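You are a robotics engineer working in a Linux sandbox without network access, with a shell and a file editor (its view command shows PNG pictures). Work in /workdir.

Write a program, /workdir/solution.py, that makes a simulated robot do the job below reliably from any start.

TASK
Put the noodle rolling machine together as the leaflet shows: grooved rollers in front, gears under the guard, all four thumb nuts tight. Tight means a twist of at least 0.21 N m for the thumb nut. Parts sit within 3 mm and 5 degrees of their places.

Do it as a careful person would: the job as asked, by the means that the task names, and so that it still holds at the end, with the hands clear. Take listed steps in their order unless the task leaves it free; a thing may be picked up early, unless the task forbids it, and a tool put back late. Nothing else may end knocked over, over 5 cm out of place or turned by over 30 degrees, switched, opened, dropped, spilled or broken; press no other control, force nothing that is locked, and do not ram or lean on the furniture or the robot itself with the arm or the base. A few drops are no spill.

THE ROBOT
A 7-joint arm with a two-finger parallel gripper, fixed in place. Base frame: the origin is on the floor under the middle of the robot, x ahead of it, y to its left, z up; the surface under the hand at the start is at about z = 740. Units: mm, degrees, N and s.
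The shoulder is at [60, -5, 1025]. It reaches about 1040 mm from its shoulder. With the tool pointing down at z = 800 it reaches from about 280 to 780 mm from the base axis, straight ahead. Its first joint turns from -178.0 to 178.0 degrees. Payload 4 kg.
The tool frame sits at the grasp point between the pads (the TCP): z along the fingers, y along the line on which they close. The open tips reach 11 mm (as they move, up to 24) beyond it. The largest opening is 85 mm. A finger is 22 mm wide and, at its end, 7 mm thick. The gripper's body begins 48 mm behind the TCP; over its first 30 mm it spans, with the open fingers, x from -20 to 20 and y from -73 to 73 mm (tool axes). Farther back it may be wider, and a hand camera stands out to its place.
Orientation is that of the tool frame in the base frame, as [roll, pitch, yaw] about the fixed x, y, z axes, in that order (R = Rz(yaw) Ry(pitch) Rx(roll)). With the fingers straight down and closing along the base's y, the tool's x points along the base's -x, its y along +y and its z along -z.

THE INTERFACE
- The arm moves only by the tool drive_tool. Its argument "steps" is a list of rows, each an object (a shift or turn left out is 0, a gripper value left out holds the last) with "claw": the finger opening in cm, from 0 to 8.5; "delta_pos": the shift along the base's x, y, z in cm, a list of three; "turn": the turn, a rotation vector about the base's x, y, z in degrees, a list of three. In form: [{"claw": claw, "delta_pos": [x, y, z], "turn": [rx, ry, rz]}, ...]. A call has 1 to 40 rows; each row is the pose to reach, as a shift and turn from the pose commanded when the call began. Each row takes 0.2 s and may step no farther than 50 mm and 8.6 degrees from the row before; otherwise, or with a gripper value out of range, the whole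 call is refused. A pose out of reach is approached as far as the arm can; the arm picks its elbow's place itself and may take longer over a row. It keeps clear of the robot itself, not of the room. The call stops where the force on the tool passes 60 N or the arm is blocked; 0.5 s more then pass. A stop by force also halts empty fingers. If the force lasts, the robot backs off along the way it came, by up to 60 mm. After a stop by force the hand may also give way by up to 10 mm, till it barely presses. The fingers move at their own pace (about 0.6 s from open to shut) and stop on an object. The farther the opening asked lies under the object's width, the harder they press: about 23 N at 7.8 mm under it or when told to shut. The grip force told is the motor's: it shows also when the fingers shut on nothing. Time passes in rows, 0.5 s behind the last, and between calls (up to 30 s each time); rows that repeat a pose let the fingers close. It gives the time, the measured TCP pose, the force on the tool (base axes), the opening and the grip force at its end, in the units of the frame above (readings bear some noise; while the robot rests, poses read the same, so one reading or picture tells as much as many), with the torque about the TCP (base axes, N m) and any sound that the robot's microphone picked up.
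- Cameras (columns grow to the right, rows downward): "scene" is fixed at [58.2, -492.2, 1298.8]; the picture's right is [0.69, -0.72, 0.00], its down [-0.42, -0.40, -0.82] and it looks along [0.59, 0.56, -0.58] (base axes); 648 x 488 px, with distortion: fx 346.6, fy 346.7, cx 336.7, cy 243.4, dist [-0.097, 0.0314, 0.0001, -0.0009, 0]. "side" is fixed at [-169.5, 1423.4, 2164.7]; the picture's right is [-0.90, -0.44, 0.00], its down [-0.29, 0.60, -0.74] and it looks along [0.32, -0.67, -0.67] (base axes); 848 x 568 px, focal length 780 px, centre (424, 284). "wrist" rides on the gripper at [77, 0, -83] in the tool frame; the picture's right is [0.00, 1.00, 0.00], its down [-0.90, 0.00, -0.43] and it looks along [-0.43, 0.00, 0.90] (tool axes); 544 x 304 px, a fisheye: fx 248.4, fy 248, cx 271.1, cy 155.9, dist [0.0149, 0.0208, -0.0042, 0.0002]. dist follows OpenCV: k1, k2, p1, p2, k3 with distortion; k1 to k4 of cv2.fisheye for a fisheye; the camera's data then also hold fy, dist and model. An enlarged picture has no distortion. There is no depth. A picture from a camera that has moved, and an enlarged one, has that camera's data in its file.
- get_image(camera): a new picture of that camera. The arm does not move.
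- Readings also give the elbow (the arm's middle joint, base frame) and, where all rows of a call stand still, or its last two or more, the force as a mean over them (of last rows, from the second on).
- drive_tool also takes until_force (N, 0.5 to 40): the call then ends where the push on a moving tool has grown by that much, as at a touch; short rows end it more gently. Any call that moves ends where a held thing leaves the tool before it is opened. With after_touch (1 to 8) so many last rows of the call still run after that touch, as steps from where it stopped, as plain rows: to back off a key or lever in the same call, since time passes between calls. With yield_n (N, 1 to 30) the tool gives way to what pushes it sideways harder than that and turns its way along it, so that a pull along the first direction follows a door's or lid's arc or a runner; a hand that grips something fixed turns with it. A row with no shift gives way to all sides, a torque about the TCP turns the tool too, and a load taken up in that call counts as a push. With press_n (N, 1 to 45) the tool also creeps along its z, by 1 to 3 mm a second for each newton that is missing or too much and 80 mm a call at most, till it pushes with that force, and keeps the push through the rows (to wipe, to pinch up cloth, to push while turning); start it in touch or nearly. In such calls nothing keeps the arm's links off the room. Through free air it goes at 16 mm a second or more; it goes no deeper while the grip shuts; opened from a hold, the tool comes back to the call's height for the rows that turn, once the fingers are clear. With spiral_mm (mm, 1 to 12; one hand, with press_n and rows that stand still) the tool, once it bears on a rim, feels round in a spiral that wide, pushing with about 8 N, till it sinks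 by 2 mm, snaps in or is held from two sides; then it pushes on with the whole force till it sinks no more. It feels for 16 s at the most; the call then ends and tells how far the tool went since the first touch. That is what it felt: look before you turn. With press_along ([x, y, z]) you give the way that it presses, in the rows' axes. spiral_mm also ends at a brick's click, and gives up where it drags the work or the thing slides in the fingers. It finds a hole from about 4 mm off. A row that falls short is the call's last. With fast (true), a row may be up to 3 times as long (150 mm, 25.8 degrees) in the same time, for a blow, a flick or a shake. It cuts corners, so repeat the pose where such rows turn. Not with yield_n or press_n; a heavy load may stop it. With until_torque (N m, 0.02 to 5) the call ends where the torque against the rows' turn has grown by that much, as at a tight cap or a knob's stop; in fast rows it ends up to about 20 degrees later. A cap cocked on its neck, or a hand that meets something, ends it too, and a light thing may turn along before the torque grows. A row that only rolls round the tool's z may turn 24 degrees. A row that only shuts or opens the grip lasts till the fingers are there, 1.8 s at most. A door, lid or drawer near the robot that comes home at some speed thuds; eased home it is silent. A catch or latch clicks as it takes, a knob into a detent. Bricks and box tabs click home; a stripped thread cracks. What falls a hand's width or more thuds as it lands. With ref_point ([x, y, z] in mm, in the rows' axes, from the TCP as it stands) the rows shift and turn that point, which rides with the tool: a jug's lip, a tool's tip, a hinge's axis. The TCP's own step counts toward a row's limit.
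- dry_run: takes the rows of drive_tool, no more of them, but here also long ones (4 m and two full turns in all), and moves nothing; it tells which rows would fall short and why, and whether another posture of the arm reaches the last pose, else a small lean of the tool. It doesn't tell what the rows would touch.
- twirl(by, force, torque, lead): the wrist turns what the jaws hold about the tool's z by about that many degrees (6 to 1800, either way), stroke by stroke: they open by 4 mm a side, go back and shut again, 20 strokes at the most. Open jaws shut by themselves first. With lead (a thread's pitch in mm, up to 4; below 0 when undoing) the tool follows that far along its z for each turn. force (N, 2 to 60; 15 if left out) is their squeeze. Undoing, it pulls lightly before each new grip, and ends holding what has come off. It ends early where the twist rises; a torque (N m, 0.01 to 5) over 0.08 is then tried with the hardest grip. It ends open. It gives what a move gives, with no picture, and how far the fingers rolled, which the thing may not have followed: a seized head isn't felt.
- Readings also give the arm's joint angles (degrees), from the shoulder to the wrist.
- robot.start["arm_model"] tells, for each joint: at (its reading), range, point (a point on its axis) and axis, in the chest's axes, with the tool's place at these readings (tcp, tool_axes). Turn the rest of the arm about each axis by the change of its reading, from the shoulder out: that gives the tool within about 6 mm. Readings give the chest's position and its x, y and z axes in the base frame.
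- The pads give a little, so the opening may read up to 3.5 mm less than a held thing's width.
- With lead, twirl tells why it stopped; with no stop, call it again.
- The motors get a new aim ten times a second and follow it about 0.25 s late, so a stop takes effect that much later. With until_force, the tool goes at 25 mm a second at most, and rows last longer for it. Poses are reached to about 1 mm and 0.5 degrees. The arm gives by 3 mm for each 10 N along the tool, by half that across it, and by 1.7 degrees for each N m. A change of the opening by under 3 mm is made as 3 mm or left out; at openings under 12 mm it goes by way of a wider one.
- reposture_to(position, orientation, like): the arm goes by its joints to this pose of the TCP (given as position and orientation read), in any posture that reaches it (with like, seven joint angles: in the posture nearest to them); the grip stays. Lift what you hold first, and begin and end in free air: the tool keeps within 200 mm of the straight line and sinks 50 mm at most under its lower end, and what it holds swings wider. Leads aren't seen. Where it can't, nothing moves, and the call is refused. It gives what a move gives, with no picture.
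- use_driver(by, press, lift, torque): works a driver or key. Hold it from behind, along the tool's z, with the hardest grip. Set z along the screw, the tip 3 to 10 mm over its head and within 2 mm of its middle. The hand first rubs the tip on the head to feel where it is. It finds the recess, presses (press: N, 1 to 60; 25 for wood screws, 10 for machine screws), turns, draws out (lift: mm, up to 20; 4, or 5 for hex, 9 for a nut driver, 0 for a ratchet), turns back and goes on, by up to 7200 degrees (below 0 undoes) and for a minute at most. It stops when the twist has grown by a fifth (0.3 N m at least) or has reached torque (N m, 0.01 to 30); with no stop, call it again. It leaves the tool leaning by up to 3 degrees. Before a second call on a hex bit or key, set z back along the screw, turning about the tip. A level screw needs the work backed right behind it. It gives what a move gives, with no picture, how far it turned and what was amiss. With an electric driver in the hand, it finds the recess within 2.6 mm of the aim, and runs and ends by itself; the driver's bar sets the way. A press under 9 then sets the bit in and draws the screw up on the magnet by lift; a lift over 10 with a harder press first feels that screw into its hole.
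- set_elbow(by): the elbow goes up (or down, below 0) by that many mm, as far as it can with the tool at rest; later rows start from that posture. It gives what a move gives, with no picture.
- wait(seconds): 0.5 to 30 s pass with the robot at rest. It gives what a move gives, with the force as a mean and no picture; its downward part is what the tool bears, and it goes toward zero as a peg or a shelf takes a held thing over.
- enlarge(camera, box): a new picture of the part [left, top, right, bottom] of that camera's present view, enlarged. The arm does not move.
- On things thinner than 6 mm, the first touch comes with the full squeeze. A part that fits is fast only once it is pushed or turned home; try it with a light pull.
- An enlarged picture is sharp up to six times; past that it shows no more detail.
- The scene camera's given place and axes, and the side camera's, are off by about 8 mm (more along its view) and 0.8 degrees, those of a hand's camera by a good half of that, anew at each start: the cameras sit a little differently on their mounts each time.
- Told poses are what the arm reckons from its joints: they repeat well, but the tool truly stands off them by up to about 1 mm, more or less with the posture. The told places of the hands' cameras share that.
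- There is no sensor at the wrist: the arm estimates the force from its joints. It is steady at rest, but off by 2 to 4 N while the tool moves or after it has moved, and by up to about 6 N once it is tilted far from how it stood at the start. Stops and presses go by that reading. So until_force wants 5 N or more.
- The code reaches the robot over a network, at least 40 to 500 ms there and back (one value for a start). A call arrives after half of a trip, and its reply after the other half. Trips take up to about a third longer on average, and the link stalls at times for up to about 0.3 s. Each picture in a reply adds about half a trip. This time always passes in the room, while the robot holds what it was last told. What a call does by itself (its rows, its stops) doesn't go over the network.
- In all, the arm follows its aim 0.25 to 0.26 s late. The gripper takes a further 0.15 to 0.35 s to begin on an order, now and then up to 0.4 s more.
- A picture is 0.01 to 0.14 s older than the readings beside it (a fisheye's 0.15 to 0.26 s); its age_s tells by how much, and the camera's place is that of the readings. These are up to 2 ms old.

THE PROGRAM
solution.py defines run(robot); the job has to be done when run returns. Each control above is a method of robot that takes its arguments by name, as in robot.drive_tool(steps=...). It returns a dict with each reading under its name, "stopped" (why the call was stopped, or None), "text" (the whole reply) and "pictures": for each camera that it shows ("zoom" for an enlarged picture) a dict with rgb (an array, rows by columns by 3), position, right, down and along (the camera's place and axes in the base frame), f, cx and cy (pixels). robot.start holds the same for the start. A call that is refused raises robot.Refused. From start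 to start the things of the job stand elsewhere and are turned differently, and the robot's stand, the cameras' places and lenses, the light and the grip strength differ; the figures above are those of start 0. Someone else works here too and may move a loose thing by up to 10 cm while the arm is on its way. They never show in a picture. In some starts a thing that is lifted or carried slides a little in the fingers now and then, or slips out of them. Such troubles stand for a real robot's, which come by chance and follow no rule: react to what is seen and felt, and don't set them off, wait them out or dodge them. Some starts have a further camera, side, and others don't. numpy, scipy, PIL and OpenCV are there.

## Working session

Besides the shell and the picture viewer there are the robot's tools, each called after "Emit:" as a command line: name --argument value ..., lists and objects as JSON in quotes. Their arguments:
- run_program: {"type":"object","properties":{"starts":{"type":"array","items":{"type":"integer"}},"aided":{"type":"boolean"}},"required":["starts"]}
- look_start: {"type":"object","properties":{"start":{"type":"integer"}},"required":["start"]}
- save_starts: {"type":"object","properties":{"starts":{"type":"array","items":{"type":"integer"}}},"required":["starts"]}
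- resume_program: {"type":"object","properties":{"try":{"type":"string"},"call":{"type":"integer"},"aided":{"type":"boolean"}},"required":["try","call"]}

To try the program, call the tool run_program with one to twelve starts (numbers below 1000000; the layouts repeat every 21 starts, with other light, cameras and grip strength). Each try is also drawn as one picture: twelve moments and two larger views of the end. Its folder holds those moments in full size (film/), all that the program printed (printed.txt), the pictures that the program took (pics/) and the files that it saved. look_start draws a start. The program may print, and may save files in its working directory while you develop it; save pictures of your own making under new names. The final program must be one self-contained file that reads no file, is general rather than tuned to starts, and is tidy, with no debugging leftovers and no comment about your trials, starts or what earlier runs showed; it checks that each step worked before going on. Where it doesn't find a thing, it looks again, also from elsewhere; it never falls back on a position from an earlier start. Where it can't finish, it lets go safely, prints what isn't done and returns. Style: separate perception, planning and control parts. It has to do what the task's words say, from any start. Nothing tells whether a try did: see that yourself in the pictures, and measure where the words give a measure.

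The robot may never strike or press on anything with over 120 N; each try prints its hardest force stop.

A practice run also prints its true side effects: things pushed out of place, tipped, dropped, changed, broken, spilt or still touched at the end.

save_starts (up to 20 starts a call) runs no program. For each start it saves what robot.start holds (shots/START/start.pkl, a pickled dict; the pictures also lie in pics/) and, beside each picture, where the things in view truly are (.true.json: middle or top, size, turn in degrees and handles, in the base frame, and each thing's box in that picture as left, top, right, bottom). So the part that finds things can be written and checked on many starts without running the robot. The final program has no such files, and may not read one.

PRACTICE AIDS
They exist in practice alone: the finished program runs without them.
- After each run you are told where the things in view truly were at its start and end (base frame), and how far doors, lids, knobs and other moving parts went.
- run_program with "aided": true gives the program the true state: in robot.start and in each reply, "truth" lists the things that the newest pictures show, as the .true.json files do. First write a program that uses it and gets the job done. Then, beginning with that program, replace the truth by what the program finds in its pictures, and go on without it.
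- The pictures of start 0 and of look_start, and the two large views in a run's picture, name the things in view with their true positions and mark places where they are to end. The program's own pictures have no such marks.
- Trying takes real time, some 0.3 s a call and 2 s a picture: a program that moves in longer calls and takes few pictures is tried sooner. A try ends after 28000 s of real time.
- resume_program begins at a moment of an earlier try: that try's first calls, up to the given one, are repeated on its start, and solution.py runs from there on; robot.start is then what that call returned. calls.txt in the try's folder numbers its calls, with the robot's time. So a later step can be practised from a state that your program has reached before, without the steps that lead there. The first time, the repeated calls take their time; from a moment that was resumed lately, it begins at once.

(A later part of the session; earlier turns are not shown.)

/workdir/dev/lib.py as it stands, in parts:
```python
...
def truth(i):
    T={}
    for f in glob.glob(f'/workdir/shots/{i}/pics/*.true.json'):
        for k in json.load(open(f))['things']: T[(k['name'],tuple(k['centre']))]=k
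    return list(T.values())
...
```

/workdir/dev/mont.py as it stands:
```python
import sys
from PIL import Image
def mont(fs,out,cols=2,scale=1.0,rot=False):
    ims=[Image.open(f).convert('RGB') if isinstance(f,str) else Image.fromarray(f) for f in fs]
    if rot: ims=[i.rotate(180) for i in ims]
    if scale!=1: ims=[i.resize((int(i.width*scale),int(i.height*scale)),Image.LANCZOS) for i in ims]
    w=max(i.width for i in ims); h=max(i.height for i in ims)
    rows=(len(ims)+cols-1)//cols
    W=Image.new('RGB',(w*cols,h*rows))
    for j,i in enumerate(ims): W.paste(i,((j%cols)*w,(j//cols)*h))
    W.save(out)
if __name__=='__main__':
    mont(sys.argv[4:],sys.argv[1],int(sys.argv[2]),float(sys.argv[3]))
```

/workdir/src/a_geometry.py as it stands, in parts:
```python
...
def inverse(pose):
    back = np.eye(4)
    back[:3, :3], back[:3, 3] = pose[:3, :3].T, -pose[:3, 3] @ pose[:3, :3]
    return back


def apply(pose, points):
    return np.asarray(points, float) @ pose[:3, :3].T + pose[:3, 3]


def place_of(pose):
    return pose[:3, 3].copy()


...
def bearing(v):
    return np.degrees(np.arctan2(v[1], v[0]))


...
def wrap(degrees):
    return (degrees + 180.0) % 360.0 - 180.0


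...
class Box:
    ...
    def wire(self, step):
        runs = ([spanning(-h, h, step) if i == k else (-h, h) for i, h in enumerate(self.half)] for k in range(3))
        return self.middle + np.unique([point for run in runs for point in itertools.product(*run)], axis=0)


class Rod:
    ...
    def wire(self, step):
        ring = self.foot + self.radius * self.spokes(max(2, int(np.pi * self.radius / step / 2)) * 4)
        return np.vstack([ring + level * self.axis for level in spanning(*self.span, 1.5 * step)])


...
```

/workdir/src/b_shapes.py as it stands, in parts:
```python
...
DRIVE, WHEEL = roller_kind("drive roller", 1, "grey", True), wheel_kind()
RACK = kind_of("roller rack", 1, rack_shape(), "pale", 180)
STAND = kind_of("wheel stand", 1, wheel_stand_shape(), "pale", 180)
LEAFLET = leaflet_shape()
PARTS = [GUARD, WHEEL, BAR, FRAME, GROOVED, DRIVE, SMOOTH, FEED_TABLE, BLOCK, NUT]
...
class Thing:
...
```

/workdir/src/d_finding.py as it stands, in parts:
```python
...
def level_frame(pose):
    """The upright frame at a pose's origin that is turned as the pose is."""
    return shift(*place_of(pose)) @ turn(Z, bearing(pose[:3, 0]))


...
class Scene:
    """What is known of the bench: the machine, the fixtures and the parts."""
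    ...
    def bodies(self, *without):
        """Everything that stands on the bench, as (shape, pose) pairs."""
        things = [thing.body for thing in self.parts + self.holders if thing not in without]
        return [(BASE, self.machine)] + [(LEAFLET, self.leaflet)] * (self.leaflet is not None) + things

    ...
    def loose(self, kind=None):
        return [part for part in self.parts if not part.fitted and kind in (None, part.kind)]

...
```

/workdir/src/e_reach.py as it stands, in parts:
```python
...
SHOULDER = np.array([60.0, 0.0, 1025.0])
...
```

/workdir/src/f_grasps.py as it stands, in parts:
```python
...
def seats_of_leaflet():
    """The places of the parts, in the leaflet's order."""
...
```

```bash
cd /workdir && cat src/c_vision.py; cat t_plan.py; cat lib.py; cat dev/ed.py dev/b.sh dev/build.py; ls dev runs
```

```text
# ======================================================================================
# Perception: pictures, fitting shapes to them, and finding things
# ======================================================================================

BENCH_COLOUR = np.array([186.0, 158.0, 112.0])


def rise(value, low, high):
    return np.clip((value - low) / (high - low), 0.0, 1.0)


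def nearest_pixel(image, pixels, *layer):
    columns = np.clip(np.rint(pixels[..., 0]), 0, image.shape[1] - 1).astype(int)
    rows = np.clip(np.rint(pixels[..., 1]), 0, image.shape[0] - 1).astype(int)
    return image[(rows, columns) + layer]


class View:
    """A picture without distortion, its camera's pose, and the shapes that stand before the lens."""

    def __init__(self, rgb, focal, centre, pose, screens=(), gain=1.0):
        self.rgb, self.focal, self.centre, self.pose = rgb, focal, np.array(centre, float), pose
        self.screens, self.gain = list(screens), gain
        self.size = np.array(rgb.shape[1::-1])
        self.tone = cv2.GaussianBlur(np.sqrt(255.0 * rgb.astype(np.float32)), (0, 0), 0.8)
        self.cache = {}

    @property
    def eye(self):
        return self.pose[:3, 3]

    def project(self, points):
        local = apply(inverse(self.pose), points)
        return local[..., :2] / np.maximum(local[..., 2:], 1.0) * self.focal + self.centre

    def contains(self, pixels, border=3):
        return ((pixels >= border) & (pixels < self.size - border)).all(-1)

    def grain(self, point):
        """The size of a pixel at a point."""
        return max(apply(inverse(self.pose), point)[2], 20.0) / self.focal

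    def shrunk(self, factor):
        if factor <= 1:
            return self
        if factor not in self.cache:
            rgb = cv2.resize(self.rgb, None, fx=1 / factor, fy=1 / factor, interpolation=cv2.INTER_AREA)
            self.cache[factor] = View(rgb, self.focal / factor, (self.centre + 0.5) / factor - 0.5, self.pose)
        small = self.cache[factor]
        small.pose, small.screens, small.gain = self.pose, self.screens, self.gain
        return small

    def shows(self, points, others=()):
        """Which points are in the picture and not behind the hand or one of the other things."""
        seen = self.contains(self.project(points))
        for shape, pose in self.screens + list(others):
            if not seen.any():
                break
            local, eye = apply(inverse(pose), points[seen]), apply(inverse(pose), self.eye)
            to_middle = shape.middle - eye
            if to_middle @ to_middle - (unit(local - eye) @ to_middle).max() ** 2 < (shape.radius + 2) ** 2:
                seen[seen] = ~shape.hides(eye, local, 0.8)
        return seen

    def vacant(self, others):
        """1 for the pixels that neither the hand nor one of the known things takes up."""
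        mask = np.ones(self.rgb.shape[:2], np.uint8)
        for shape, pose in self.screens + list(others):
            for solid in shape.solids:
                corners = apply(pose, solid.wire(1000 if isinstance(solid, Box) else solid.radius / 2))
                if apply(inverse(self.pose), corners)[:, 2].min() > 2:
                    cv2.fillConvexPoly(mask, cv2.convexHull(np.rint(self.project(corners)).astype(np.int32)), 0)
        mask[[0, -1]] = mask[:, [0, -1]] = 0
        return mask

    def paint(self, name):
        """How well each pixel matches a named colour, from 0 to 1."""
        if "red" not in self.cache:
            red, green, blue = cv2.split(cv2.GaussianBlur(self.rgb, (0, 0), 0.7).astype(np.float32)
                                         * np.float32(self.gain) + 6)
            warm, yellow = np.log(red / green), np.log(green / blue)
            light = (red + green + blue) / (BENCH_COLOUR.sum() + 18)
            tint, redness = yellow + 0.5 * np.abs(warm), warm - 0.6 * yellow
            plain = rise(tint, 0.37, 0.31)
            self.cache.update(
                red=rise(redness, 0.10, 0.25), green=rise(warm, -0.05, -0.2),
                brass=rise(yellow, 0.42, 0.58) * rise(redness, 0.1, 0.0) * rise(warm, -0.15, -0.05),
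                pale=plain * rise(light, 0.45, 0.65), grey=rise(tint, 0.30, 0.20) * rise(light, 0.5, 0.7),
                dark=np.maximum(plain * rise(light, 0.95, 0.7), rise(light, 0.42, 0.3) * rise(np.abs(warm), 0.5, 0.35)),
                wood=rise(np.hypot(warm - 0.15, 0.7 * (yellow - 0.34)), 0.1, 0.06) * rise(light, 0.3, 0.4))
        return self.cache[name]

    def contours(self):
        """How strong an edge runs through or next to each pixel, for eight directions of its normal."""
        if "contours" not in self.cache:
            dx, dy = (cv2.Sobel(self.tone, cv2.CV_32F, *order, scale=0.25) for order in ((1, 0), (0, 1)))
            layers = []
            for angle in np.arange(8) * np.pi / 8:
                across = np.linalg.norm(dx * np.cos(angle) + dy * np.sin(angle), axis=2)
                along = np.linalg.norm(dy * np.cos(angle) - dx * np.sin(angle), axis=2)
                strength = np.maximum(across - along, 0).astype(np.float32) ** 2
                layers.append(cv2.blur(cv2.dilate(strength / (strength + 100), np.ones((3, 3))), (3, 3)))
            self.cache["contours"] = np.stack(layers, 2)
        return self.cache["contours"]


class Tracing:
    """The edges of a posed shape in one view: where they should lie, and the contrast across them."""

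    def __init__(self, shape, pose, view, others, reach):
        points, tangents, self.silhouette, _ = shape.outline(apply(inverse(pose), view.eye))
        points, tangents = apply(pose, points), tangents @ pose[:3, :3].T
        seen = view.shows(points, others)
        self.view, self.points, self.silhouette = view, points[seen], self.silhouette[seen]
        self.pixels = view.project(self.points)
        along = unit(view.project(self.points + 0.1 * tangents[seen]) - self.pixels)
        self.normals = along[:, ::-1] * [-1, 1]
        self.weights = np.where(self.silhouette, 1.0, 0.4)
        self.offsets = np.arange(-reach, reach + 0.1, 0.5)
        self.contrast = np.zeros((0, len(self.offsets)))
        if seen.any():
            steps = np.arange(-reach - 0.5, reach + 0.6, 0.5)[None, :, None] * self.normals[:, None]
            lines = [(self.pixels[:, None] + steps + side * along[:, None]).astype(np.float32) for side in (-1.5, 0, 1.5)]
            profile = sum(cv2.remap(view.tone, line, None, cv2.INTER_CUBIC, borderMode=cv2.BORDER_REPLICATE)
                          for line in lines) / 3
            self.contrast = np.linalg.norm(profile[:, 2:] - profile[:, :-2], axis=2)

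    def slopes(self, pivot):
        """How far each edge moves across itself for each of the six motions of a pivot frame."""
        motions = [pivot @ twist(0.01 * row) @ inverse(pivot) for row in np.eye(6)]
        return np.column_stack([((self.view.project(apply(m, self.points)) - self.pixels) * self.normals).sum(1)
                                for m in motions]) / 0.01

    def matches(self):
        """The offset and the trust of the picture's edge that goes with each sample."""
        before, peak, after = self.contrast[:, :-2], self.contrast[:, 1:-1], self.contrast[:, 2:]
        offsets, reach = self.offsets[1:-1], self.offsets[-1]
        merit = np.sqrt(peak) * ((peak >= before) & (peak > after) & (peak > 2.5))
        best = np.arange(len(peak)), (merit * np.exp(-1.1 * (offsets / reach) ** 2)).argmax(1)
        fine = offsets + 0.25 * (before - after) / np.minimum(before - 2 * peak + after, -1e-6)
        return np.where(merit[best] > 0, fine[best], 0.0), np.minimum(merit[best] ** 2 / 10, 1.0)


def rough_fit(shape, pose, views, pivot, spread, others=()):
    """Searches the whole spread of poses for the one that lays the most edges on edges."""
    random = np.random.default_rng(0)
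    for _ in range(2):
        sway = 2.2 * (np.max(spread[:3]) + 0.7 * np.radians(np.max(spread[3:])) * shape.radius)
        middle = apply(pose, shape.middle)
        small = [view.shrunk(int(np.clip(sway / view.grain(middle) / 22 + 0.7, 1, 4))) for view in views]
        reach = int(np.clip(max(sway / view.grain(middle) for view in small), 6, 40))
        tracings = [Tracing(shape, pose, view, others, reach) for view in small]
        thin = slice(None, None, 1 + sum(len(t.points) for t in tracings) // 500)
        slopes = np.vstack([t.slopes(pivot) for t in tracings])[thin]
        if len(slopes) < 10:
            return pose
        power = np.vstack([t.contrast for t in tracings])[thin].astype(np.float32) ** 2
        power = power / (power + 50) * np.concatenate([t.weights for t in tracings])[thin, None]
        best = np.zeros((1, 6))
        for level in range(4):
            width = max(1, int(reach / 2 ** (level + 1)))
            eased = cv2.blur(cv2.dilate(power, np.ones((1, width | 1))), ((width + 1) | 1, 1))
            tried = np.vstack([best, best[random.integers(len(best), size=1200)]
                               + random.normal(size=(1200, 6)) * spread * 0.45 ** level])
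            columns = np.clip(np.rint(2 * (tried @ slopes.T + reach)), 0, 4 * reach).astype(int)
            merit = eased[np.arange(len(slopes)), columns].mean(1) - 0.004 * ((tried / spread) ** 2).sum(1)
            best = tried[np.argsort(-merit)[:10]]
        pose = pivot @ twist(best[0]) @ inverse(pivot) @ pose
        spread = 0.3 * spread
    return pose


def weigh(tracing, reach):
    offsets, trust = tracing.matches()
    weights = trust * tracing.weights / (1 + (4 * offsets / reach) ** 2)
    return offsets, weights * min(1.0, 150 / max(len(offsets), 1)) / 0.5 ** 2


def fine_fit(bodies, views, pivot, spread, others=(), change=np.zeros(6), reaches=(5, 4, 3, 2.5, 2.5)):
    """The motion that best lays the edges of some (shape, pose) pairs, moved as one, on the pictures' edges.

    They move about the pivot frame, by about the spread (three shifts, three turns).
    """
    stiffness = np.array(spread, float) ** -2
    for reach in reaches:
        normal, right = np.diag(stiffness), -change * stiffness
        posed = [(shape, pivot @ twist(change) @ inverse(pivot) @ pose) for shape, pose in bodies]
        for view, (k, body) in itertools.product(views, enumerate(posed)):
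            tracing = Tracing(*body, view, list(others) + posed[:k] + posed[k + 1:], reach)
            slopes, (offsets, weights) = tracing.slopes(pivot), weigh(tracing, reach)
            normal, right = normal + (slopes.T * weights) @ slopes, right + slopes.T @ (weights * offsets)
        change = untwist(twist(np.linalg.solve(normal, right)) @ twist(change))
    return pivot @ twist(change) @ inverse(pivot)


def fit(shape, pose, views, pivot, spread, others=()):
    """The pose, within about the spread of a guess, that best explains the pictures' edges."""
    rough = rough_fit(shape, pose, views, pivot, np.array(spread, float), others)
    change = untwist(inverse(pivot) @ rough @ inverse(pose) @ pivot)
    return fine_fit([(shape, pose)], views, pivot, spread, others, change) @ pose


def skin_in_sight(shape, pose, eye, count):
    """About so many skin points that face the eye and have a colour of their own, and those colours."""
    eye = apply(inverse(pose), eye)
    facing = (unit(eye - shape.skin[:, :3]) * shape.skin[:, 3:]).sum(1)
    chance = np.random.default_rng(0).random(len(facing))
    rows = np.flatnonzero((facing > chance) & (shape.colours != "steel"))
    rows = rows[::1 + len(rows) // (2 * count)]
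    rows = rows[~shape.hides(eye, shape.skin[rows, :3] + 0.5 * shape.skin[rows, 3:], 0.0)]
    return apply(pose, shape.skin[rows, :3]), shape.colours[rows]


def edge_support(shape, pose, view, others):
    """For each sample of the silhouette, how well an edge of the picture lies on it."""
    tracing = Tracing(shape, pose, view, others, 3)
    offsets, trust = tracing.matches()
    return (np.minimum(2 * trust, 1) * rise(np.abs(offsets), 1.8, 0.8))[tracing.silhouette]


def agreement(shape, pose, views, others=()):
    """How well a posed shape explains the pictures, from 0 to 1, by its edges and by its colours."""
    edges, colours = [], []
    for view in views:
        view = view.shrunk(int(np.clip(0.45 / view.grain(apply(pose, shape.middle)), 1, 4)))
        edges += list(edge_support(shape, pose, view, others))
        points, names = skin_in_sight(shape, pose, view.eye, 150)
        seen = view.shows(points, others)
        colours += [nearest_pixel(view.paint(name), pixel) for name, pixel in zip(names[seen], view.project(points[seen]))]
    if len(edges) < 15 or len(colours) < 5:
        return 0.0
    return float(np.mean(edges) * min(1.0, np.mean(colours) / 0.7))


def coarse(shape, view, point):
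    """The view, made as coarse as a search for the shape allows."""
    return view.shrunk(int(np.clip(max(shape.radius / 45, 0.8) / view.grain(point) + 0.5, 1, 5)))


@functools.lru_cache(maxsize=None)
def aspect(shape, colour, eye):
    """A few skin points of a colour, and a few silhouette points with their tangents, as an eye sees them."""
    skin, names = skin_in_sight(shape, np.eye(4), np.array(eye), 40)
    points, tangents, silhouette, _ = shape.outline(np.array(eye))
    rows = np.flatnonzero(silhouette)[::1 + silhouette.sum() // 80]
    return skin[names == colour], points[rows], tangents[rows]


def sweep(shape, colour, rests, view, spots, vacant):
    """Tries each resting pose at each spot on the bench; gives (merit, pose) for the likeliest ones."""
    paint, contours = view.paint(colour) * vacant, view.contours() * vacant[..., None]
    to_camera, found = inverse(view.pose), []
    cells = np.unique(np.floor(spots[:, :2] / 80), axis=0, return_inverse=True)[1].ravel()

    def lookup(points, steps):
        x, y, z = (points[:, k].astype(np.float32) + steps[:, k, None] for k in range(3))
        scale = view.focal / np.maximum(z, 1)
        columns, rows = (np.clip(u * scale + (middle + 0.5), 0, size - 1).astype(np.int32)
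                         for u, middle, size in zip((x, y), view.centre.tolist(), view.size.tolist()))
        return rows, columns

    for cell in range(cells.max() + 1):
        places = spots[cells == cell]
        anchor = places.mean(0)
        steps = ((places - anchor) @ to_camera[:3, :3].T).astype(np.float32)
        for rest in rests:
            local = to_camera @ moved(rest, anchor)
            skin, points, tangents = aspect(shape, colour, tuple(np.round(-local[:3, 3] @ local[:3, :3] / 50) * 50))
            pixels = lookup(apply(local, skin), steps)
            inside = paint[pixels].sum(1) / np.maximum(vacant[pixels].sum(1), 0.6 * len(skin) + 1)
            likely = np.flatnonzero(inside > 0.55)
            if len(likely):
                points, tangents = apply(local, points), tangents @ local[:3, :3].T
                along = tangents[:, :2] - points[:, :2] * tangents[:, 2:] / points[:, 2:]
                layers = np.rint(np.arctan2(along[:, 0], -along[:, 1]) / (np.pi / 8)).astype(int) % 8
                pixels = lookup(points, steps[likely])
                edges = contours[pixels + (layers,)].sum(1) / np.maximum(vacant[pixels].sum(1), 0.75 * len(points))
                merit = 0.5 * inside[likely] + edges
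                found.append((merit.max(), moved(rest, places[likely[merit.argmax()]])))
    return sorted(found, key=lambda item: -item[0])
def sub(f,a,b,n=1):
    f='/workdir/'+f; s=open(f).read(); assert a in s,(f,a); open(f,'w').write(s.replace(a,b,n))
def between(f,a,b,new):
    f='/workdir/'+f; s=open(f).read(); i=s.index(a); j=s.index(b,i) if b else len(s); open(f,'w').write(s[:i]+new+s[j:])
#!/bin/bash
# b.sh [runfile] [state]
cd /workdir; echo "RESUME=$([ -n "$2" ] && echo "'/workdir/runs/$2'" || echo None)" > dev/x_cfg.py; python dev/build.py dev/x_dev.py dev/x_cfg.py dev/${1:-x_run.py}
import glob,sys,re
final='final' in sys.argv
parts=[open(f).read() for f in sorted(glob.glob('/workdir/src/[a-y]_*.py'))]
extra=[a for a in sys.argv[1:] if a.endswith('.py')]
s=''.join(parts)+''.join('\n\n'+open(e).read() for e in extra)
if final: s=''.join(l for l in s.splitlines(True) if not l.rstrip().endswith('# DEV'))
open('/workdir/solution.py','w').write(s); compile(s,'solution.py','exec'); print(len(s.splitlines()),'lines')
dev:
b.sh
ba.py
base.py
base_fit.pkl
bases.pkl
build.py
chk.py
ed.py
fit_base.py
fit_parts.py
found0.pkl
found1.pkl
found14.pkl
found17.pkl
found19.pkl
found2.pkl
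found4.pkl
found5.pkl
found7.pkl
found8.pkl
lib.py
log12.pkl
mont.py
o1.txt
o2.txt
rect.py
show.py
sumlog.py
t1.py
t2.py
t_base.py
t_det.py
t_knurl.py
t_mount.py
t_nut.py
t_plan.py
x_cfg.py
x_dev.py
x_elbow.py
x_exp.py
x_noise.py
x_run.py
x_survey.py

runs:
002_start1
003_start0
004_start12
005_start12
006_start12
007_start12
008_start0
008_start2
009_start1
009_start14
009_start17
009_start19
009_start4
009_start5
009_start7
009_start8
010_start4
011_start1
012_start1
013_start1
014_start1
015_start1
016_start1
017_start1
018_start1
019_start1
020_start1
021_start1
022_start1
023_start12
023_start3
023_start5
023_start9
024_start0
024_start10
024_start11
024_start2
024_start4
024_start6
024_start7
024_start8cat: t_plan.py: No such file or directory
cat: lib.py: No such file or directory
```

```bash
cd /workdir/dev && cat t_plan.py lib.py x_dev.py x_run.py sumlog.py show.py; ls ../shots ../runs/024_start0 ../runs/024_start0/s | head -80; python sumlog.py 024_start0 | tail -30
```

```text
from lib import *
KN={k.name:k for k in PARTS}
bases=pickle.load(open('bases.pkl','rb'))
def scene_of(i):
    f=f'found{i}.pkl'; d=pickle.load(open(f,'rb')); sc=Scene(level_frame(d['M'])); sc.limits=np.array([d['xr'],d['yr']]); sc.leaflet=d['leaflet']; sc.unseen=[]
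    KK=dict(KN); KK.update({k.name:k for k in (RACK,STAND)})
    for n,T in d['things']: (sc.parts if n in KN else sc.holders).append(Thing(KK[n],T))
    return sc
if __name__=='__main__':
  for i in map(int,sys.argv[1:]):
    sc=scene_of(i); seats=seats_of_leaflet(); out=f'{i}: '
    for seat in seats:
        for k in range(4):
            if not sc.loose(seat.kind): out+=f' [{seat.name} missing]'; break
            t0=time.time(); m=plan_move(sc,seat,seats); dt=time.time()-t0
            if m is None: out+=f' [{seat.name} NONE {dt:.0f}s]'; break
            a,b=m.part.pose@m.grasp.tool,m.goal@m.grasp.tool
            la,lb=angle_between(a[:3,2],-Z),angle_between(b[:3,2],-Z)
            if m.seat is None or la>5 or lb>5 or dt>2 or m.opening-m.grasp.width<14: out+=f' [{seat.name}: {m.part.kind.name if m.seat is None else ""}{"->bench" if m.seat is None else ""} w{m.grasp.width:.0f}+{m.opening-m.grasp.width:.0f} lean {la:.0f}/{lb:.0f} {dt:.0f}s]'
            m.part.pose=m.goal
            if m.seat: m.part.pose=m.goal@inverse(seat.let_go) if seat.kind in (GUARD,FEED_TABLE) else m.goal; m.part.fitted=True; seat.part=m.part; break
            
        if seat.kind is NUT and seat.part: seat.part.pose=sc.machine@seat.pose
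    print(out,flush=True)
import glob,pickle,sys,time,json,os
import numpy as np
sys.path.insert(0,'/workdir/dev')
for f in sorted(glob.glob('/workdir/src/[a-y]_*.py')): exec(compile(open(f).read(),f,'exec'))
from mont import mont
np.set_printoptions(precision=2,suppress=True,linewidth=160)
def draw(v,items,scale=1.0,flip=True,others=()):
    im=cv2.resize(v.rgb,None,fx=scale,fy=scale,interpolation=cv2.INTER_CUBIC)
    for sh,T in items:
        P,_,sil,_=sh.outline(apply(inverse(T),v.eye)); P=apply(T,P); ok=v.shows(P,others)
        for u,s in zip((v.project(P[ok])+0.5)*scale-0.5,sil[ok]):
            cv2.circle(im,(int(u[0]*16),int(u[1]*16)),11,(0,255,255) if s else (0,0,255),-1,cv2.LINE_AA,4)
    return im[::-1,::-1].copy() if flip else im
def truth(i):
    T={}
    for f in glob.glob(f'/workdir/shots/{i}/pics/*.true.json'):
        for k in json.load(open(f))['things']: T[(k['name'],tuple(k['centre']))]=k
    return list(T.values())
def fixed_view(p):
    K=np.array([[p['f'],0,p['cx']],[0,p['f'],p['cy']],[0,0,1]])
    rgb=cv2.undistort(p['rgb'],K,np.array(p['dist'])) if 'dist' in p else p['rgb']
    return View(rgb,p['f'],(p['cx'],p['cy']),frame(p['position'],p['right'],p['down'],p['along']))
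def ortho(v,T,xr,yr,z,s=1.0):
    A,B=np.meshgrid(np.arange(yr[1],yr[0],-1/s),np.arange(xr[1],xr[0],-1/s))
    m=v.project(apply(T,np.stack([B,A,np.full_like(A,z)],-1))).astype(np.float32)
    return cv2.remap(v.rgb,m,None,cv2.INTER_LINEAR)
def load_survey(path):
    d=pickle.load(open(path,'rb'))
    d['views']=[View(rgb,f,c,pose,[(hand_shape(85),tool)],d['gain']) for rgb,f,c,pose,tool in d['views']]
    return d
SH={'side frame':frame_shape(),'clamp bar':bar_shape(),'bearing block':block_shape(),'thumb nut':nut_shape(),'grooved roller':roller_shape('brass'),'smooth roller':roller_shape('grey'),'drive roller':roller_shape('grey',True),'gear guard':guard_shape(),'feed table':feed_table_shape(),'hand wheel':wheel_shape()}
def truth_poses(i):
    out=[]
    for k in truth(i):
        sh=SH[k['name']]; out.append((k['name'],shift(*k['centre'])@turn(Z,k['yaw'])@shift(*-sh.middle)))
    return out
def surveys():
    out={}
    for f in sorted(glob.glob('/workdir/runs/*/survey.pkl')): out[int(f.split('start')[1].split('/')[0])]=f
    return out
BYNAME={k.name:k.shape for k in PARTS+[RACK,STAND]}; BYNAME.update(base=BASE,leaflet=LEAFLET)
def load_dump(f):
    d=pickle.load(open(f,'rb')); v=View(cv2.imdecode(d['png'],1),d['f'],d['c'],d['pose'],[(hand_shape(round(d['opening'])),d['tool'])],d['gain'])
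    return v,[(BYNAME[n],p) for n,p in d['bodies']],[(BYNAME[n],p) for n,p in d['others']]
def note(*a): pass
def dump(*a): pass
import pickle, os, traceback
np.set_printoptions(precision=2, suppress=True, linewidth=250)
COUNT=[0]; CALLS=[0]; LOG=[]
def note(*a):
    LOG.append(' '.join(str(x) for x in a)); open('log.txt','a').write('[%d] %s\n'%(CALLS[0],LOG[-1].replace('stopped in row','row').replace('the force on the tool changed by as much as was asked; the commanded pose now lies on the row\'s line, as far along as the tool got','force')))
KINDS={k.name:k for k in PARTS+[RACK,STAND]}
SHAPES={id(k.shape):k.name for k in KINDS.values()}; SHAPES[id(BASE)]='base'; SHAPES[id(LEAFLET)]='leaflet'
def dump(tag,views,bodies,others=()):
    os.makedirs('d',exist_ok=True)
    for v in views:
        COUNT[0]+=1; name='d/%03d_%d_%s'%(COUNT[0],CALLS[0],tag)
        pk=lambda L:[(SHAPES.get(id(s)),p) for s,p in L if id(s) in SHAPES]
        pickle.dump(dict(png=cv2.imencode('.png',v.rgb)[1],f=v.focal,c=v.centre,pose=v.pose,gain=v.gain,tool=v.screens[0][1],opening=2*abs(v.screens[0][0].solids[2].middle[1])-7.3,bodies=pk(bodies),others=pk(others)),open(name+'.pkl','wb'))
class Counted:
    def __init__(s,r): s.r=r; s.start=r.start; s.Refused=r.Refused
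    def __getattr__(s,n):
        f=getattr(s.r,n)
        def g(**k):
            CALLS[0]+=1; out=f(**k)
            snd=[l for l in out.get('text','').splitlines() if 'sound' in l.lower() or 'heard' in l.lower()]
            if snd: note('   SOUND',snd)
            if 'joint angles' in out and n!='enlarge': open('q.txt','a').write('%d %s t=%.1f %s %s q=%s el=%s F=%s w=%s %s\n'%(CALLS[0],n,out['time_s'],out['position'],out['orientation'],out['joint angles'],out['elbow'],out['force'],out['gripper_width'],out['stopped'] or ''))
            return out
        return g
def save_state(job):
    sc=job.scene; idx={id(p):i for i,p in enumerate(sc.parts)}
    os.makedirs('s',exist_ok=True)
    pickle.dump(dict(machine=sc.machine,limits=sc.limits,leaflet=sc.leaflet,parts=[(p.kind.name,p.pose,p.fitted) for p in sc.parts],holders=[(p.kind.name,p.pose,False) for p in sc.holders],
        seats=[idx.get(id(s.part)) for s in job.seats],mount=job.camera.mount,gain=job.camera.gain,lens={**job.camera.lens,'rgb':np.zeros(job.camera.lens['rgb'].shape[:2]+(0,))},last_seen={k.name:v for k,v in sc.last_seen.items()},reply={k:v for k,v in job.arm.reply.items() if k!='pictures'},calls=CALLS[0]),open('s/%d.pkl'%CALLS[0],'wb'))
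def load_state(robot,path):
    d=pickle.load(open(path,'rb')); job=Job.__new__(Job); job.arm=Arm(robot); job.arm.reply=d['reply']
    cam=job.camera=HandCamera.__new__(HandCamera); cam.arm,cam.lens,cam.mount,cam.gain=job.arm,d['lens'],d['mount'],d['gain']
    sc=job.scene=Scene(d['machine']); sc.limits,sc.leaflet,sc.unseen=d['limits'],d['leaflet'],[]
    sc.parts=[Thing(KINDS[n],p,f) for n,p,f in d['parts']]; sc.holders=[Thing(KINDS[n],p) for n,p,f in d['holders']]
    sc.last_seen={KINDS[k]:v for k,v in d.get('last_seen',{}).items()}
    job.seats=seats_of_leaflet(); job.held=job.hold=None
    for s,i in zip(job.seats,d['seats']): s.part=None if i is None else sc.parts[i]
    CALLS[0]=d['calls']
    return job
def run(robot):
    robot=Counted(robot); job=None
    try:
        if RESUME: job=load_state(robot,RESUME)
        else:
            job=Job(robot); job.measure_base(); job.survey()
        for seat in job.seats:
            if seat.part is None:
                save_state(job); job.fill(seat)
        save_state(job); note('ALL DONE')
    except Exception as e:
        note(traceback.format_exc()[-900:]); print('END',seat.name if job and job.scene and job.scene.parts else '',repr(e)[:150])
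    job.finish()
import sys,re,glob
# one line a move; 'odd' shows only the moves that stand out
odd='odd' in sys.argv
for pat in [a for a in sys.argv[1:] if a!='odd']:
  for f in sorted(glob.glob(f'/workdir/runs/{pat}*/log.txt')):
    print('==',f.split('/')[-2]); rows=[]
    num=lambda s:[float(x) for x in re.findall(r'-?\d+\.?\d*',s)]
    for l in open(f):
        m=re.match(r'\[(\d+)\] (.*)',l)
        if not m: 
            if rows and ('Error' in l or 'Impasse' in l): rows[-1][0]+=' !!'+l.strip()[:120]; rows[-1][1]=True
            continue
        c,t=m[1],m[2].strip()
        if '<-' in t:
            p=num(t[t.index('['):t.index(']')]); w=re.search(r'w (\S+) (\S+) lean (\d+)',t)
            rows.append([f"{c} {t.split(' <-')[0]}{' BENCH '+t.split('<- ')[1].split(' [')[0] if 'bench' in t else ''} ({p[0]:.0f},{p[1]:.0f}) w{float(w[1]):.0f} l{w[3]}:",'bench' in t]); continue
        if not rows: rows.append(['',False])
        r=rows[-1]
        def vec(k): v=num(t[t.index('['):t.index(']')]); return v
        if t.startswith('see') or t.startswith('hold') or t.startswith('inspect'):
            k=t.split()[0]; mer=num(t[:t.index('[')])[-1]; v=vec(0); d=sum(x*x for x in v[:3])**.5; a=sum(x*x for x in v[3:])**.5
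            bad=mer<0.6 or d>2 or (k=='hold' and a>2.5)
            r[0]+=f" {k[0]}{mer:.2f}/{d:.1f}"+(f"{[round(x,1) for x in v]}" if bad else ''); r[1]|=bad
        elif t.startswith('push'): v=num(t)[0]; r[0]+=f" p{v:.1f}"; r[1]|=v>2
        elif t.startswith('felt'): r[0]+=' felt'
        elif t.startswith('knurl'): r[0]+=f" k{num(t)[0]:.0f}"
        elif t.startswith('closed'): r[0]+=f" c{num(t)[0]:.1f}"
        elif t.startswith('home'): r[0]+=f" home{num(t)[0]:.1f}"
        elif t.startswith(('SETBACK','SOUND','gone','review','survey','ALL','Trace','NOTE')) or (t.startswith('found') and t!='found []'):
            r[0]+=f" <{c} "+re.sub(r'array|\s(?=\s)|\.\d+','',t)[:110]+'>'; r[1]|=not t.endswith('missing []')
    for s,b in rows:
        if b or not odd: print(s[:900])
from lib import *
# show.py run cols scale pattern...
run=glob.glob(f'/workdir/runs/{sys.argv[1]}*')[0]; ims=[]
for pat in sys.argv[4:]:
    for f in sorted(glob.glob(f'{run}/d/{pat}*.pkl')):
        v,B,O=load_dump(f); im=np.ascontiguousarray(draw(v,B,float(sys.argv[3]),others=O)); cv2.putText(im,os.path.basename(f)[:-4],(4,14),0,0.5,(255,255,0),1); ims.append(im)
mont(ims,'/workdir/pics/a.png',int(sys.argv[2]))
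../runs/024_start0:
calls.txt
d
film
film.png
log.txt
pics
printed.txt
q.txt
s
solution.py

../runs/024_start0/s:
105.pkl
126.pkl
144.pkl
181.pkl
213.pkl
245.pkl
262.pkl
279.pkl
301.pkl
325.pkl
378.pkl
41.pkl
430.pkl
498.pkl
550.pkl
584.pkl
607.pkl
64.pkl
83.pkl

../shots:
0
1
10
11
12
13
14
15
16
17
18
19
2
3
4
5
6
7
8
9
== 024_start0
 <41 survey: missing []>
41 left frame (646,-185) w18 l0: s0.91/0.3 c18.0 h1.02/1.2 p-1.1 i0.95/0.7
64 right frame (635,-28) w18 l0: s0.86/0.3 c18.0 h1.01/1.0 p96.7 felt p-1.2 i0.89/0.4
83 lower front roller (346,389) w32 l0: s0.77/0.3 c31.5 h1.00/0.3 p0.7 i0.90/1.3
105 lower rear roller (464,351) w32 l0: s0.84/0.4 c31.5 h1.00/0.8 p1.2 i0.97/1.1
126 upper front roller (405,370) w32 l0: s0.79/0.4 c31.5 h0.98/0.2 p-0.1 i0.90/0.4
144 drive roller (528,347) w32 l0: s0.69/0.6 c31.5 <152 SETBACK the drive roller slipped out of the fingers> <158 found [('drive roller', ([530, 346, 756]), 0)]> <158 review [512 336 879] missing []>
158 drive roller (530,346) w32 l12: s0.46/0.8[-0.8, 0.1, 0.2, -0.0, 0.0, -0.5] <161 SETBACK the drive roller isn't where it was> <166 found [('drive roller', ([529 , 347, 763]), 0)]> <166 review [530 346 756] missing []>
166 drive roller (529,348) w32 l0: s0.70/0.4 c31.5 h1.01/2.8[-0.4, 0.0, 2.7, -0.1, 0.4, -0.0] p1.0 i0.96/0.8
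181 front left block (598,-304) w25 l0: s0.88/0.3 c0.0 <190 SETBACK the grasp on the bearing block failed> <196 found [('bearing block', ([ 649, -304, 750]), 0)]> <196 review [ 597 -304. 751] missing []>
196 front left block (464,-305) w25 l0: s0.96/0.5 c25.2 h1.07/0.8 p-2.0 i0.83/0.6
213 rear left block (372,-408) w25 l0: s0.90/0.2 c25.2 <220 SETBACK the bearing block slipped out of the fingers> <226 found [('bearing block', ([ 376 , -400, 750]), 0)]> <226 review [ 372 -408 780] missing []>
226 rear left block (376,-400) w25 l0: s0.95/0.4 c25.2 h1.03/0.4 p-2.3 i0.97/0.6
245 front right block (649,-304) w25 l0: s0.80/0.2 c25.2 h1.04/0.8 p-2.8 i0.98/1.4
262 rear right block (314,-76) w25 l15: s0.94/0.2 c25.5 h1.04/1.6 p-1.9 i0.92/1.1
279 left bar (461,-147) w18 l0: s0.98/0.1 c18.0 h1.02/0.6 p7.0 felt p0.1 i0.98/0.9
301 right bar (347,63) w18 l15: s0.89/0.6 c18.0 h1.07/0.4 p7.1 felt p-0.4 i0.98/0.7
325 front left nut (411,-284) w29 l0: s0.93/0.7 c28.8 h1.05/0.5 p0.4 k12 k11 k8 i0.82/0.2
378 rear left nut (349,-334) w29 l0: s0.92/0.4 c28.5 h1.06/0.5 p-0.1 k6 k1 k0 k-2 i0.91/0.4
430 front right nut (353,-274) w29 l0: s0.92/0.6 c28.8 <439 SETBACK the thumb nut slipped out of the fingers> <446 found [('thumb nut', ([ 383, -152, 747]), 0)]> <446 review [ 392 -127 807] missing []>
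446 front right nut (384,-153) w29 l0: s0.88/0.4 c28.8 h1.08/0.3 p0.6 k1 k8 k7 k10 i0.88/0.2
498 rear right nut (314,-214) w29 l0: s0.91/0.6 c27.9 h1.04/0.6 p0.6 k4 k2 k2 i0.86/0.2
550 feed table BENCH feed table (747,486) w2 l30: s0.67/0.5 c2.7 h0.93/12.3[-3.7, -0.6, 11.7, 2.6, -2.7, 0.1] p-3.2
566 feed table (411,-390) w53 l0: s0.77/1.0 c52.8 h0.89/1.1 p-0.8 i0.70/0.5
584 gear guard (566,-239) w19 l0: s0.96/0.1 c18.9 h0.98/0.3 p-0.0 i0.98/1.1 <607 Traceback (most recent call last):> !!raise Impasse(f"no way is found to fetch the {seat.name}") !!<run_path>.Impasse: no way is found to fetch the hand wheel
```

```bash
cd /workdir/dev && export OMP_NUM_THREADS=1 && cat > t_lay.py <<'E'
from lib import *
for i in range(20):
    T=truth(i); s=f'{i}: '
    for k in T:
        if k['name'] in('hand wheel','gear guard','feed table'):
            c=np.array(k['centre']); s+=f"{k['name'][:5]} ({c[0]:.0f},{c[1]:.0f},{c[2]:.0f}) r{np.hypot(c[0]-60,c[1]):.0f} yaw{k['yaw']:.0f} az{bearing(c-SHOULDER):.0f} | "
    fr=[np.hypot(k['centre'][0]-60,k['centre'][1]) for k in T if k['name'] not in('hand wheel','gear guard','feed table')]
    print(s, 'maxother %.0f'%max(fr), len(T))
E
python t_lay.py; ls /workdir/shots/0 /workdir/shots/0/pics; cat /workdir/shots/0/pics/*scene.true.json | head -c 900
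```

```text
0: gear  (566,-238,786) r559 yaw-90 az-25 | feed  (747,487,771) r842 yaw-39 az35 | hand  (852,386,782) r881 yaw-55 az26 |  maxother 618 16
1: gear  (769,-354,786) r792 yaw-67 az-27 | feed  (630,388,771) r690 yaw-92 az34 | hand  (854,369,782) r876 yaw-72 az25 |  maxother 699 16
2: gear  (615,-295,786) r629 yaw109 az-28 | feed  (867,519,771) r959 yaw6 az33 | hand  (767,453,754) r840 yaw-86 az33 |  maxother 748 16
3: gear  (610,-221,786) r593 yaw-90 az-22 | feed  (806,492,771) r894 yaw13 az33 | hand  (395,291,782) r444 yaw4 az41 |  maxother 757 16
4: gear  (718,292,786) r720 yaw-170 az24 | feed  (233,866,771) r883 yaw-160 az79 | hand  (420,611,782) r709 yaw-126 az59 |  maxother 748 16
5: gear  (437,-556,786) r672 yaw-122 az-56 | feed  (965,-164,771) r920 yaw-40 az-10 | hand  (809,-127,786) r760 yaw-127 az-10 |  maxother 732 16
6: gear  (402,-691,786) r771 yaw121 az-64 | feed  (897,-236,771) r870 yaw38 az-16 | hand  (766,-219,786) r739 yaw-135 az-17 |  maxother 655 16
7: gear  (688,219,786) r665 yaw-30 az19 | feed  (307,636,771) r682 yaw57 az69 | hand  (345,816,782) r864 yaw-157 az71 |  maxother 765 16
8: gear  (769,382,786) r805 yaw113 az28 | feed  (235,844,771) r862 yaw26 az78 | hand  (277,630,782) r666 yaw47 az71 |  maxother 743 16
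9: gear  (681,91,786) r628 yaw-51 az8 | feed  (256,689,771) r716 yaw-41 az74 | hand  (475,815,782) r915 yaw-65 az63 |  maxother 740 16
10: gear  (640,244,786) r629 yaw-51 az23 | feed  (253,884,771) r905 yaw114 az78 | hand  (261,652,782) r682 yaw57 az73 |  maxother 692 16
11: gear  (629,-246,786) r620 yaw-88 az-23 | feed  (764,540,771) r887 yaw153 az37 | hand  (710,147,782) r666 yaw-71 az13 |  maxother 681 16
12: gear  (565,-279,786) r577 yaw170 az-29 | feed  (771,547,771) r897 yaw152 az38 | hand  (666,430,786) r743 yaw-101 az35 |  maxother 636 16
13: gear  (762,-248,786) r745 yaw86 az-19 | feed  (792,555,771) r919 yaw14 az37 | hand  (781,373,782) r812 yaw-176 az27 |  maxother 735 16
14: gear  (700,-187,786) r667 yaw-67 az-16 | feed  (881,449,771) r936 yaw-151 az29 | hand  (752,213,754) r724 yaw160 az17 |  maxother 755 16
15: gear  (751,407,786) r802 yaw-63 az30 | feed  (238,873,771) r891 yaw117 az78 | hand  (250,560,782) r591 yaw139 az71 |  maxother 736 16
16: gear  (753,165,786) r712 yaw104 az13 | feed  (299,812,771) r846 yaw157 az74 | hand  (325,487,782) r554 yaw131 az61 |  maxother 751 16
17: gear  (765,418,786) r820 yaw28 az31 | feed  (311,641,771) r688 yaw63 az69 | hand  (196,784,782) r796 yaw164 az80 |  maxother 757 16
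18: gear  (542,-248,786) r542 yaw141 az-27 | feed  (672,598,771) r856 yaw90 az44 | hand  (623,333,782) r654 yaw162 az31 |  maxother 660 16
19: gear  (632,-181,786) r600 yaw-82 az-18 | feed  (737,571,771) r886 yaw-97 az40 | hand  (966,426,782) r1001 yaw-121 az25 |  maxother 789 16
/workdir/shots/0:
pics
start.pkl

/workdir/shots/0/pics:
000_scene.json
000_scene.png
000_scene.true.json
000_side.json
000_side.png
000_side.true.json
000_wrist.json
000_wrist.png
000_wrist.true.json
{"time_s": 0.0, "things": [{"name": "side frame", "centre": [635.0, -28.0, 787.0], "size": [30.0, 156.0, 94.0], "yaw": -11.0, "tilt": 0, "foot_top_z": [740.0, 834.0], "box": [336, 214, 380, 274]}, {"name": "clamp bar", "centre": [347.0, 63.0, 746.0], "size": [18.0, 156.0, 12.0], "yaw": -21.0, "tilt": 0, "foot_top_z": [740.0, 752.0], "box": [238, 271, 262, 317]}, {"name": "side frame", "centre": [646.0, -184.0, 787.0], "size": [30.0, 156.0, 94.0], "yaw": 87.0, "tilt": 0, "foot_top_z": [740.0, 834.0], "box": [382, 237, 433, 297]}, {"name": "clamp bar", "centre": [461.0, -146.0, 746.0], "size": [18.0, 156.0, 12.0], "yaw": 86.0, "tilt": 0, "foot_top_z": [740.0, 752.0], "box": [317, 291, 372, 333]}, {"name": "grooved roller", "centre": [346.0, 389.0, 764.0], "size": [202.0, 32.0, 32.0], "yaw": -107.0, "tilt": 9, "foot_top_z": [746.0, 782.0], "box": [174, 218, 196, 258]}, {"name": "grooved rol
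```

View /workdir/runs/024_start0/film.png

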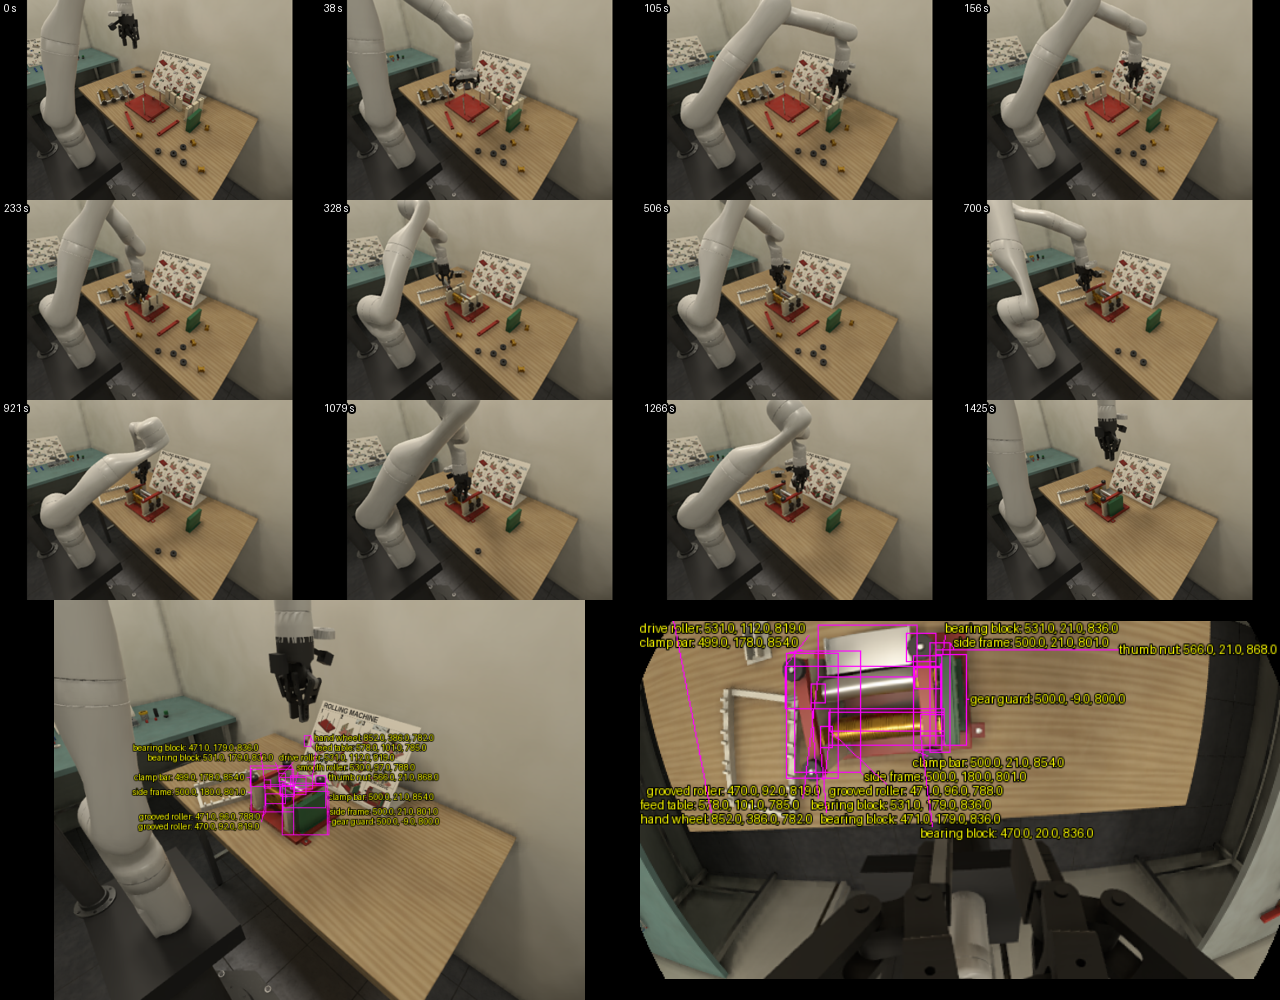

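```bash
cd /workdir/dev && export OMP_NUM_THREADS=1 && cat > scenes.py <<'E'
from lib import *
KK={k.name:k for k in PARTS+[RACK,STAND]}
def from_state(f):
    d=pickle.load(open(f,'rb')); sc=Scene(d['machine']); sc.limits,sc.leaflet,sc.unseen=d['limits'],d['leaflet'],[]
    sc.parts=[Thing(KK[n],p,ft) for n,p,ft in d['parts']]; sc.holders=[Thing(KK[n],p) for n,p,ft in d['holders']]
    seats=seats_of_leaflet()
    for s,i in zip(seats,d['seats']): s.part=None if i is None else sc.parts[i]
    return sc,seats,d
def scene_of(i):
    fs=[f for f in glob.glob(f'/workdir/runs/*_start*/s/*.pkl') if int(f.split('_start')[1].split('/')[0])%21==i and 20<int(os.path.basename(f)[:-4])<48]
    if fs: return from_state(sorted(fs)[-1])[0]
    if os.path.exists(f'found{i}.pkl'):
        d=pickle.load(open(f'found{i}.pkl','rb')); sc=Scene(level_frame(d['M'])); sc.limits=np.array([d['xr'],d['yr']]); sc.leaflet=d['leaflet']; sc.unseen=[]
        for n,T in d['things']: (sc.holders if KK[n] in(RACK,STAND) else sc.parts).append(Thing(KK[n],T))
        return sc
def top(sc,extra=(),s=0.42):
    im=np.full((int(900*s),int(1400*s),3),255,np.uint8); B=inverse(sc.bench)
    px=lambda P:(np.stack([700-apply(B,P)[:,1],500-apply(B,P)[:,0]],1)*s).astype(np.int32)
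    for sh,T,c in [(a,b,(0,0,0)) for a,b in sc.bodies()]+[(a,b,(255,0,0)) for a,b in extra]:
        for so in (sh.solids[:1] if sh is LEAFLET else sh.solids): cv2.polylines(im,[cv2.convexHull(px(apply(T,so.wire(10))))],True,c,1)
    (x0,x1),(y0,y1)=sc.limits; cv2.polylines(im,[px(apply(sc.bench,[(x0,y0,0),(x0,y1,0),(x1,y1,0),(x1,y0,0)]))],True,(0,150,0),1)
    c=px(SHOULDER[None])[0]
    for r in(720,900): cv2.circle(im,tuple(map(int,c)),int(r*s),(0,0,255),1)
    return im
if __name__=='__main__':
    ims=[]
    for i in range(21):
        sc=scene_of(i)
        if sc is None: print(i,'none'); continue
        w=sc.loose(WHEEL)[0]; print(i,len(sc.parts),'wheel bench xy',apply(inverse(sc.bench),place_of(w.pose)),'axis',w.pose[:3,0],'z',w.pose[:3,2],'rel az %.0f'%wrap(bearing(w.pose[:3,0])-bearing(w.middle-SHOULDER)),sc.limits.ravel())
        if i in (0,1,2,7,9,14,17,19,6):
            im=top(sc); cv2.putText(im,str(i),(5,20),0,0.7,(255,0,0),2); ims.append(im)
    mont(ims,'/workdir/pics/a.png',3)
E
python scenes.py
```

```text
0 19 wheel bench xy [359.85 275.04  39.84] axis [ 0.57 -0.82  0.  ] z [0.81 0.57 0.13] rel az -81 [-225  390 -595  600]
1 19 wheel bench xy [358.77 358.86  39.44] axis [ 0.31 -0.95 -0.  ] z [ 0.88  0.29 -0.37] rel az -97 [-225  390 -600  595]
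2 19 wheel bench xy [165.43 298.77  24.25] axis [ 0.03 -0.43  0.9 ] z [0.   0.9  0.43] rel az -119 [-225  395 -595  595]
3 19 wheel bench xy [-144.05  142.53   41.16] axis [ 1.    0.07 -0.02] z [-0.04  0.77  0.64] rel az -37 [-220  390 -595  600]
4 19 wheel bench xy [117.42  33.43  39.3 ] axis [-0.59 -0.81 -0.01] z [-0.11  0.09 -0.99] rel az 174 [-225  395 -595  600]
5 19 wheel bench xy [114.32 219.51  45.1 ] axis [-0.61 -0.8  -0.  ] z [ 0.03 -0.03  1.  ] rel az -118 [-225  395 -600  600]
6 19 wheel bench xy [147.11 225.12  45.6 ] axis [-0.71 -0.7  -0.02] z [ 0.   -0.03  1.  ] rel az -118 [-225  395 -600  595]
7 19 wheel bench xy [209.89 237.29  42.01] axis [-0.92 -0.39 -0.01] z [ 0.08 -0.17 -0.98] rel az 132 [-225  390 -595  595]
8 19 wheel bench xy [ 53.5  150.46  40.73] axis [ 0.68  0.73 -0.  ] z [-0.29  0.27  0.92] rel az -24 [-225  390 -600  600]
9 19 wheel bench xy [358.36 279.68  40.68] axis [ 0.42 -0.91 -0.  ] z [ 0.77  0.35 -0.54] rel az -128 [-225  390 -600  600]
10 19 wheel bench xy [107.29 179.1   39.77] axis [0.54 0.84 0.04] z [-0.69  0.47 -0.55] rel az -16 [-225  390 -595  600]
11 19 wheel bench xy [164.65 -12.85  41.06] axis [ 0.33 -0.94 -0.01] z [0.84 0.29 0.45] rel az -83 [-225  395 -595  600]
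12 19 wheel bench xy [164.65 267.66  45.52] axis [-0.2  -0.98  0.01] z [0.03 0.   1.  ] rel az -137 [-225  395 -600  595]
13 none
14 19 wheel bench xy [147.05  63.37  24.07] axis [-0.4   0.16  0.9 ] z [ 0.9  -0.09  0.42] rel az 142 [-225  390 -595  595]
15 none
16 none
17 19 wheel bench xy [ 86.91 326.2   41.27] axis [-0.96  0.28 -0.  ] z [-0.27 -0.96 -0.07] rel az 84 [-220  390 -595  600]
18 none
19 19 wheel bench xy [356.46 220.48  41.65] axis [-0.45 -0.89 -0.06] z [ 0.67 -0.29 -0.68] rel az -142 [-225  395 -600  600]
20 none
```

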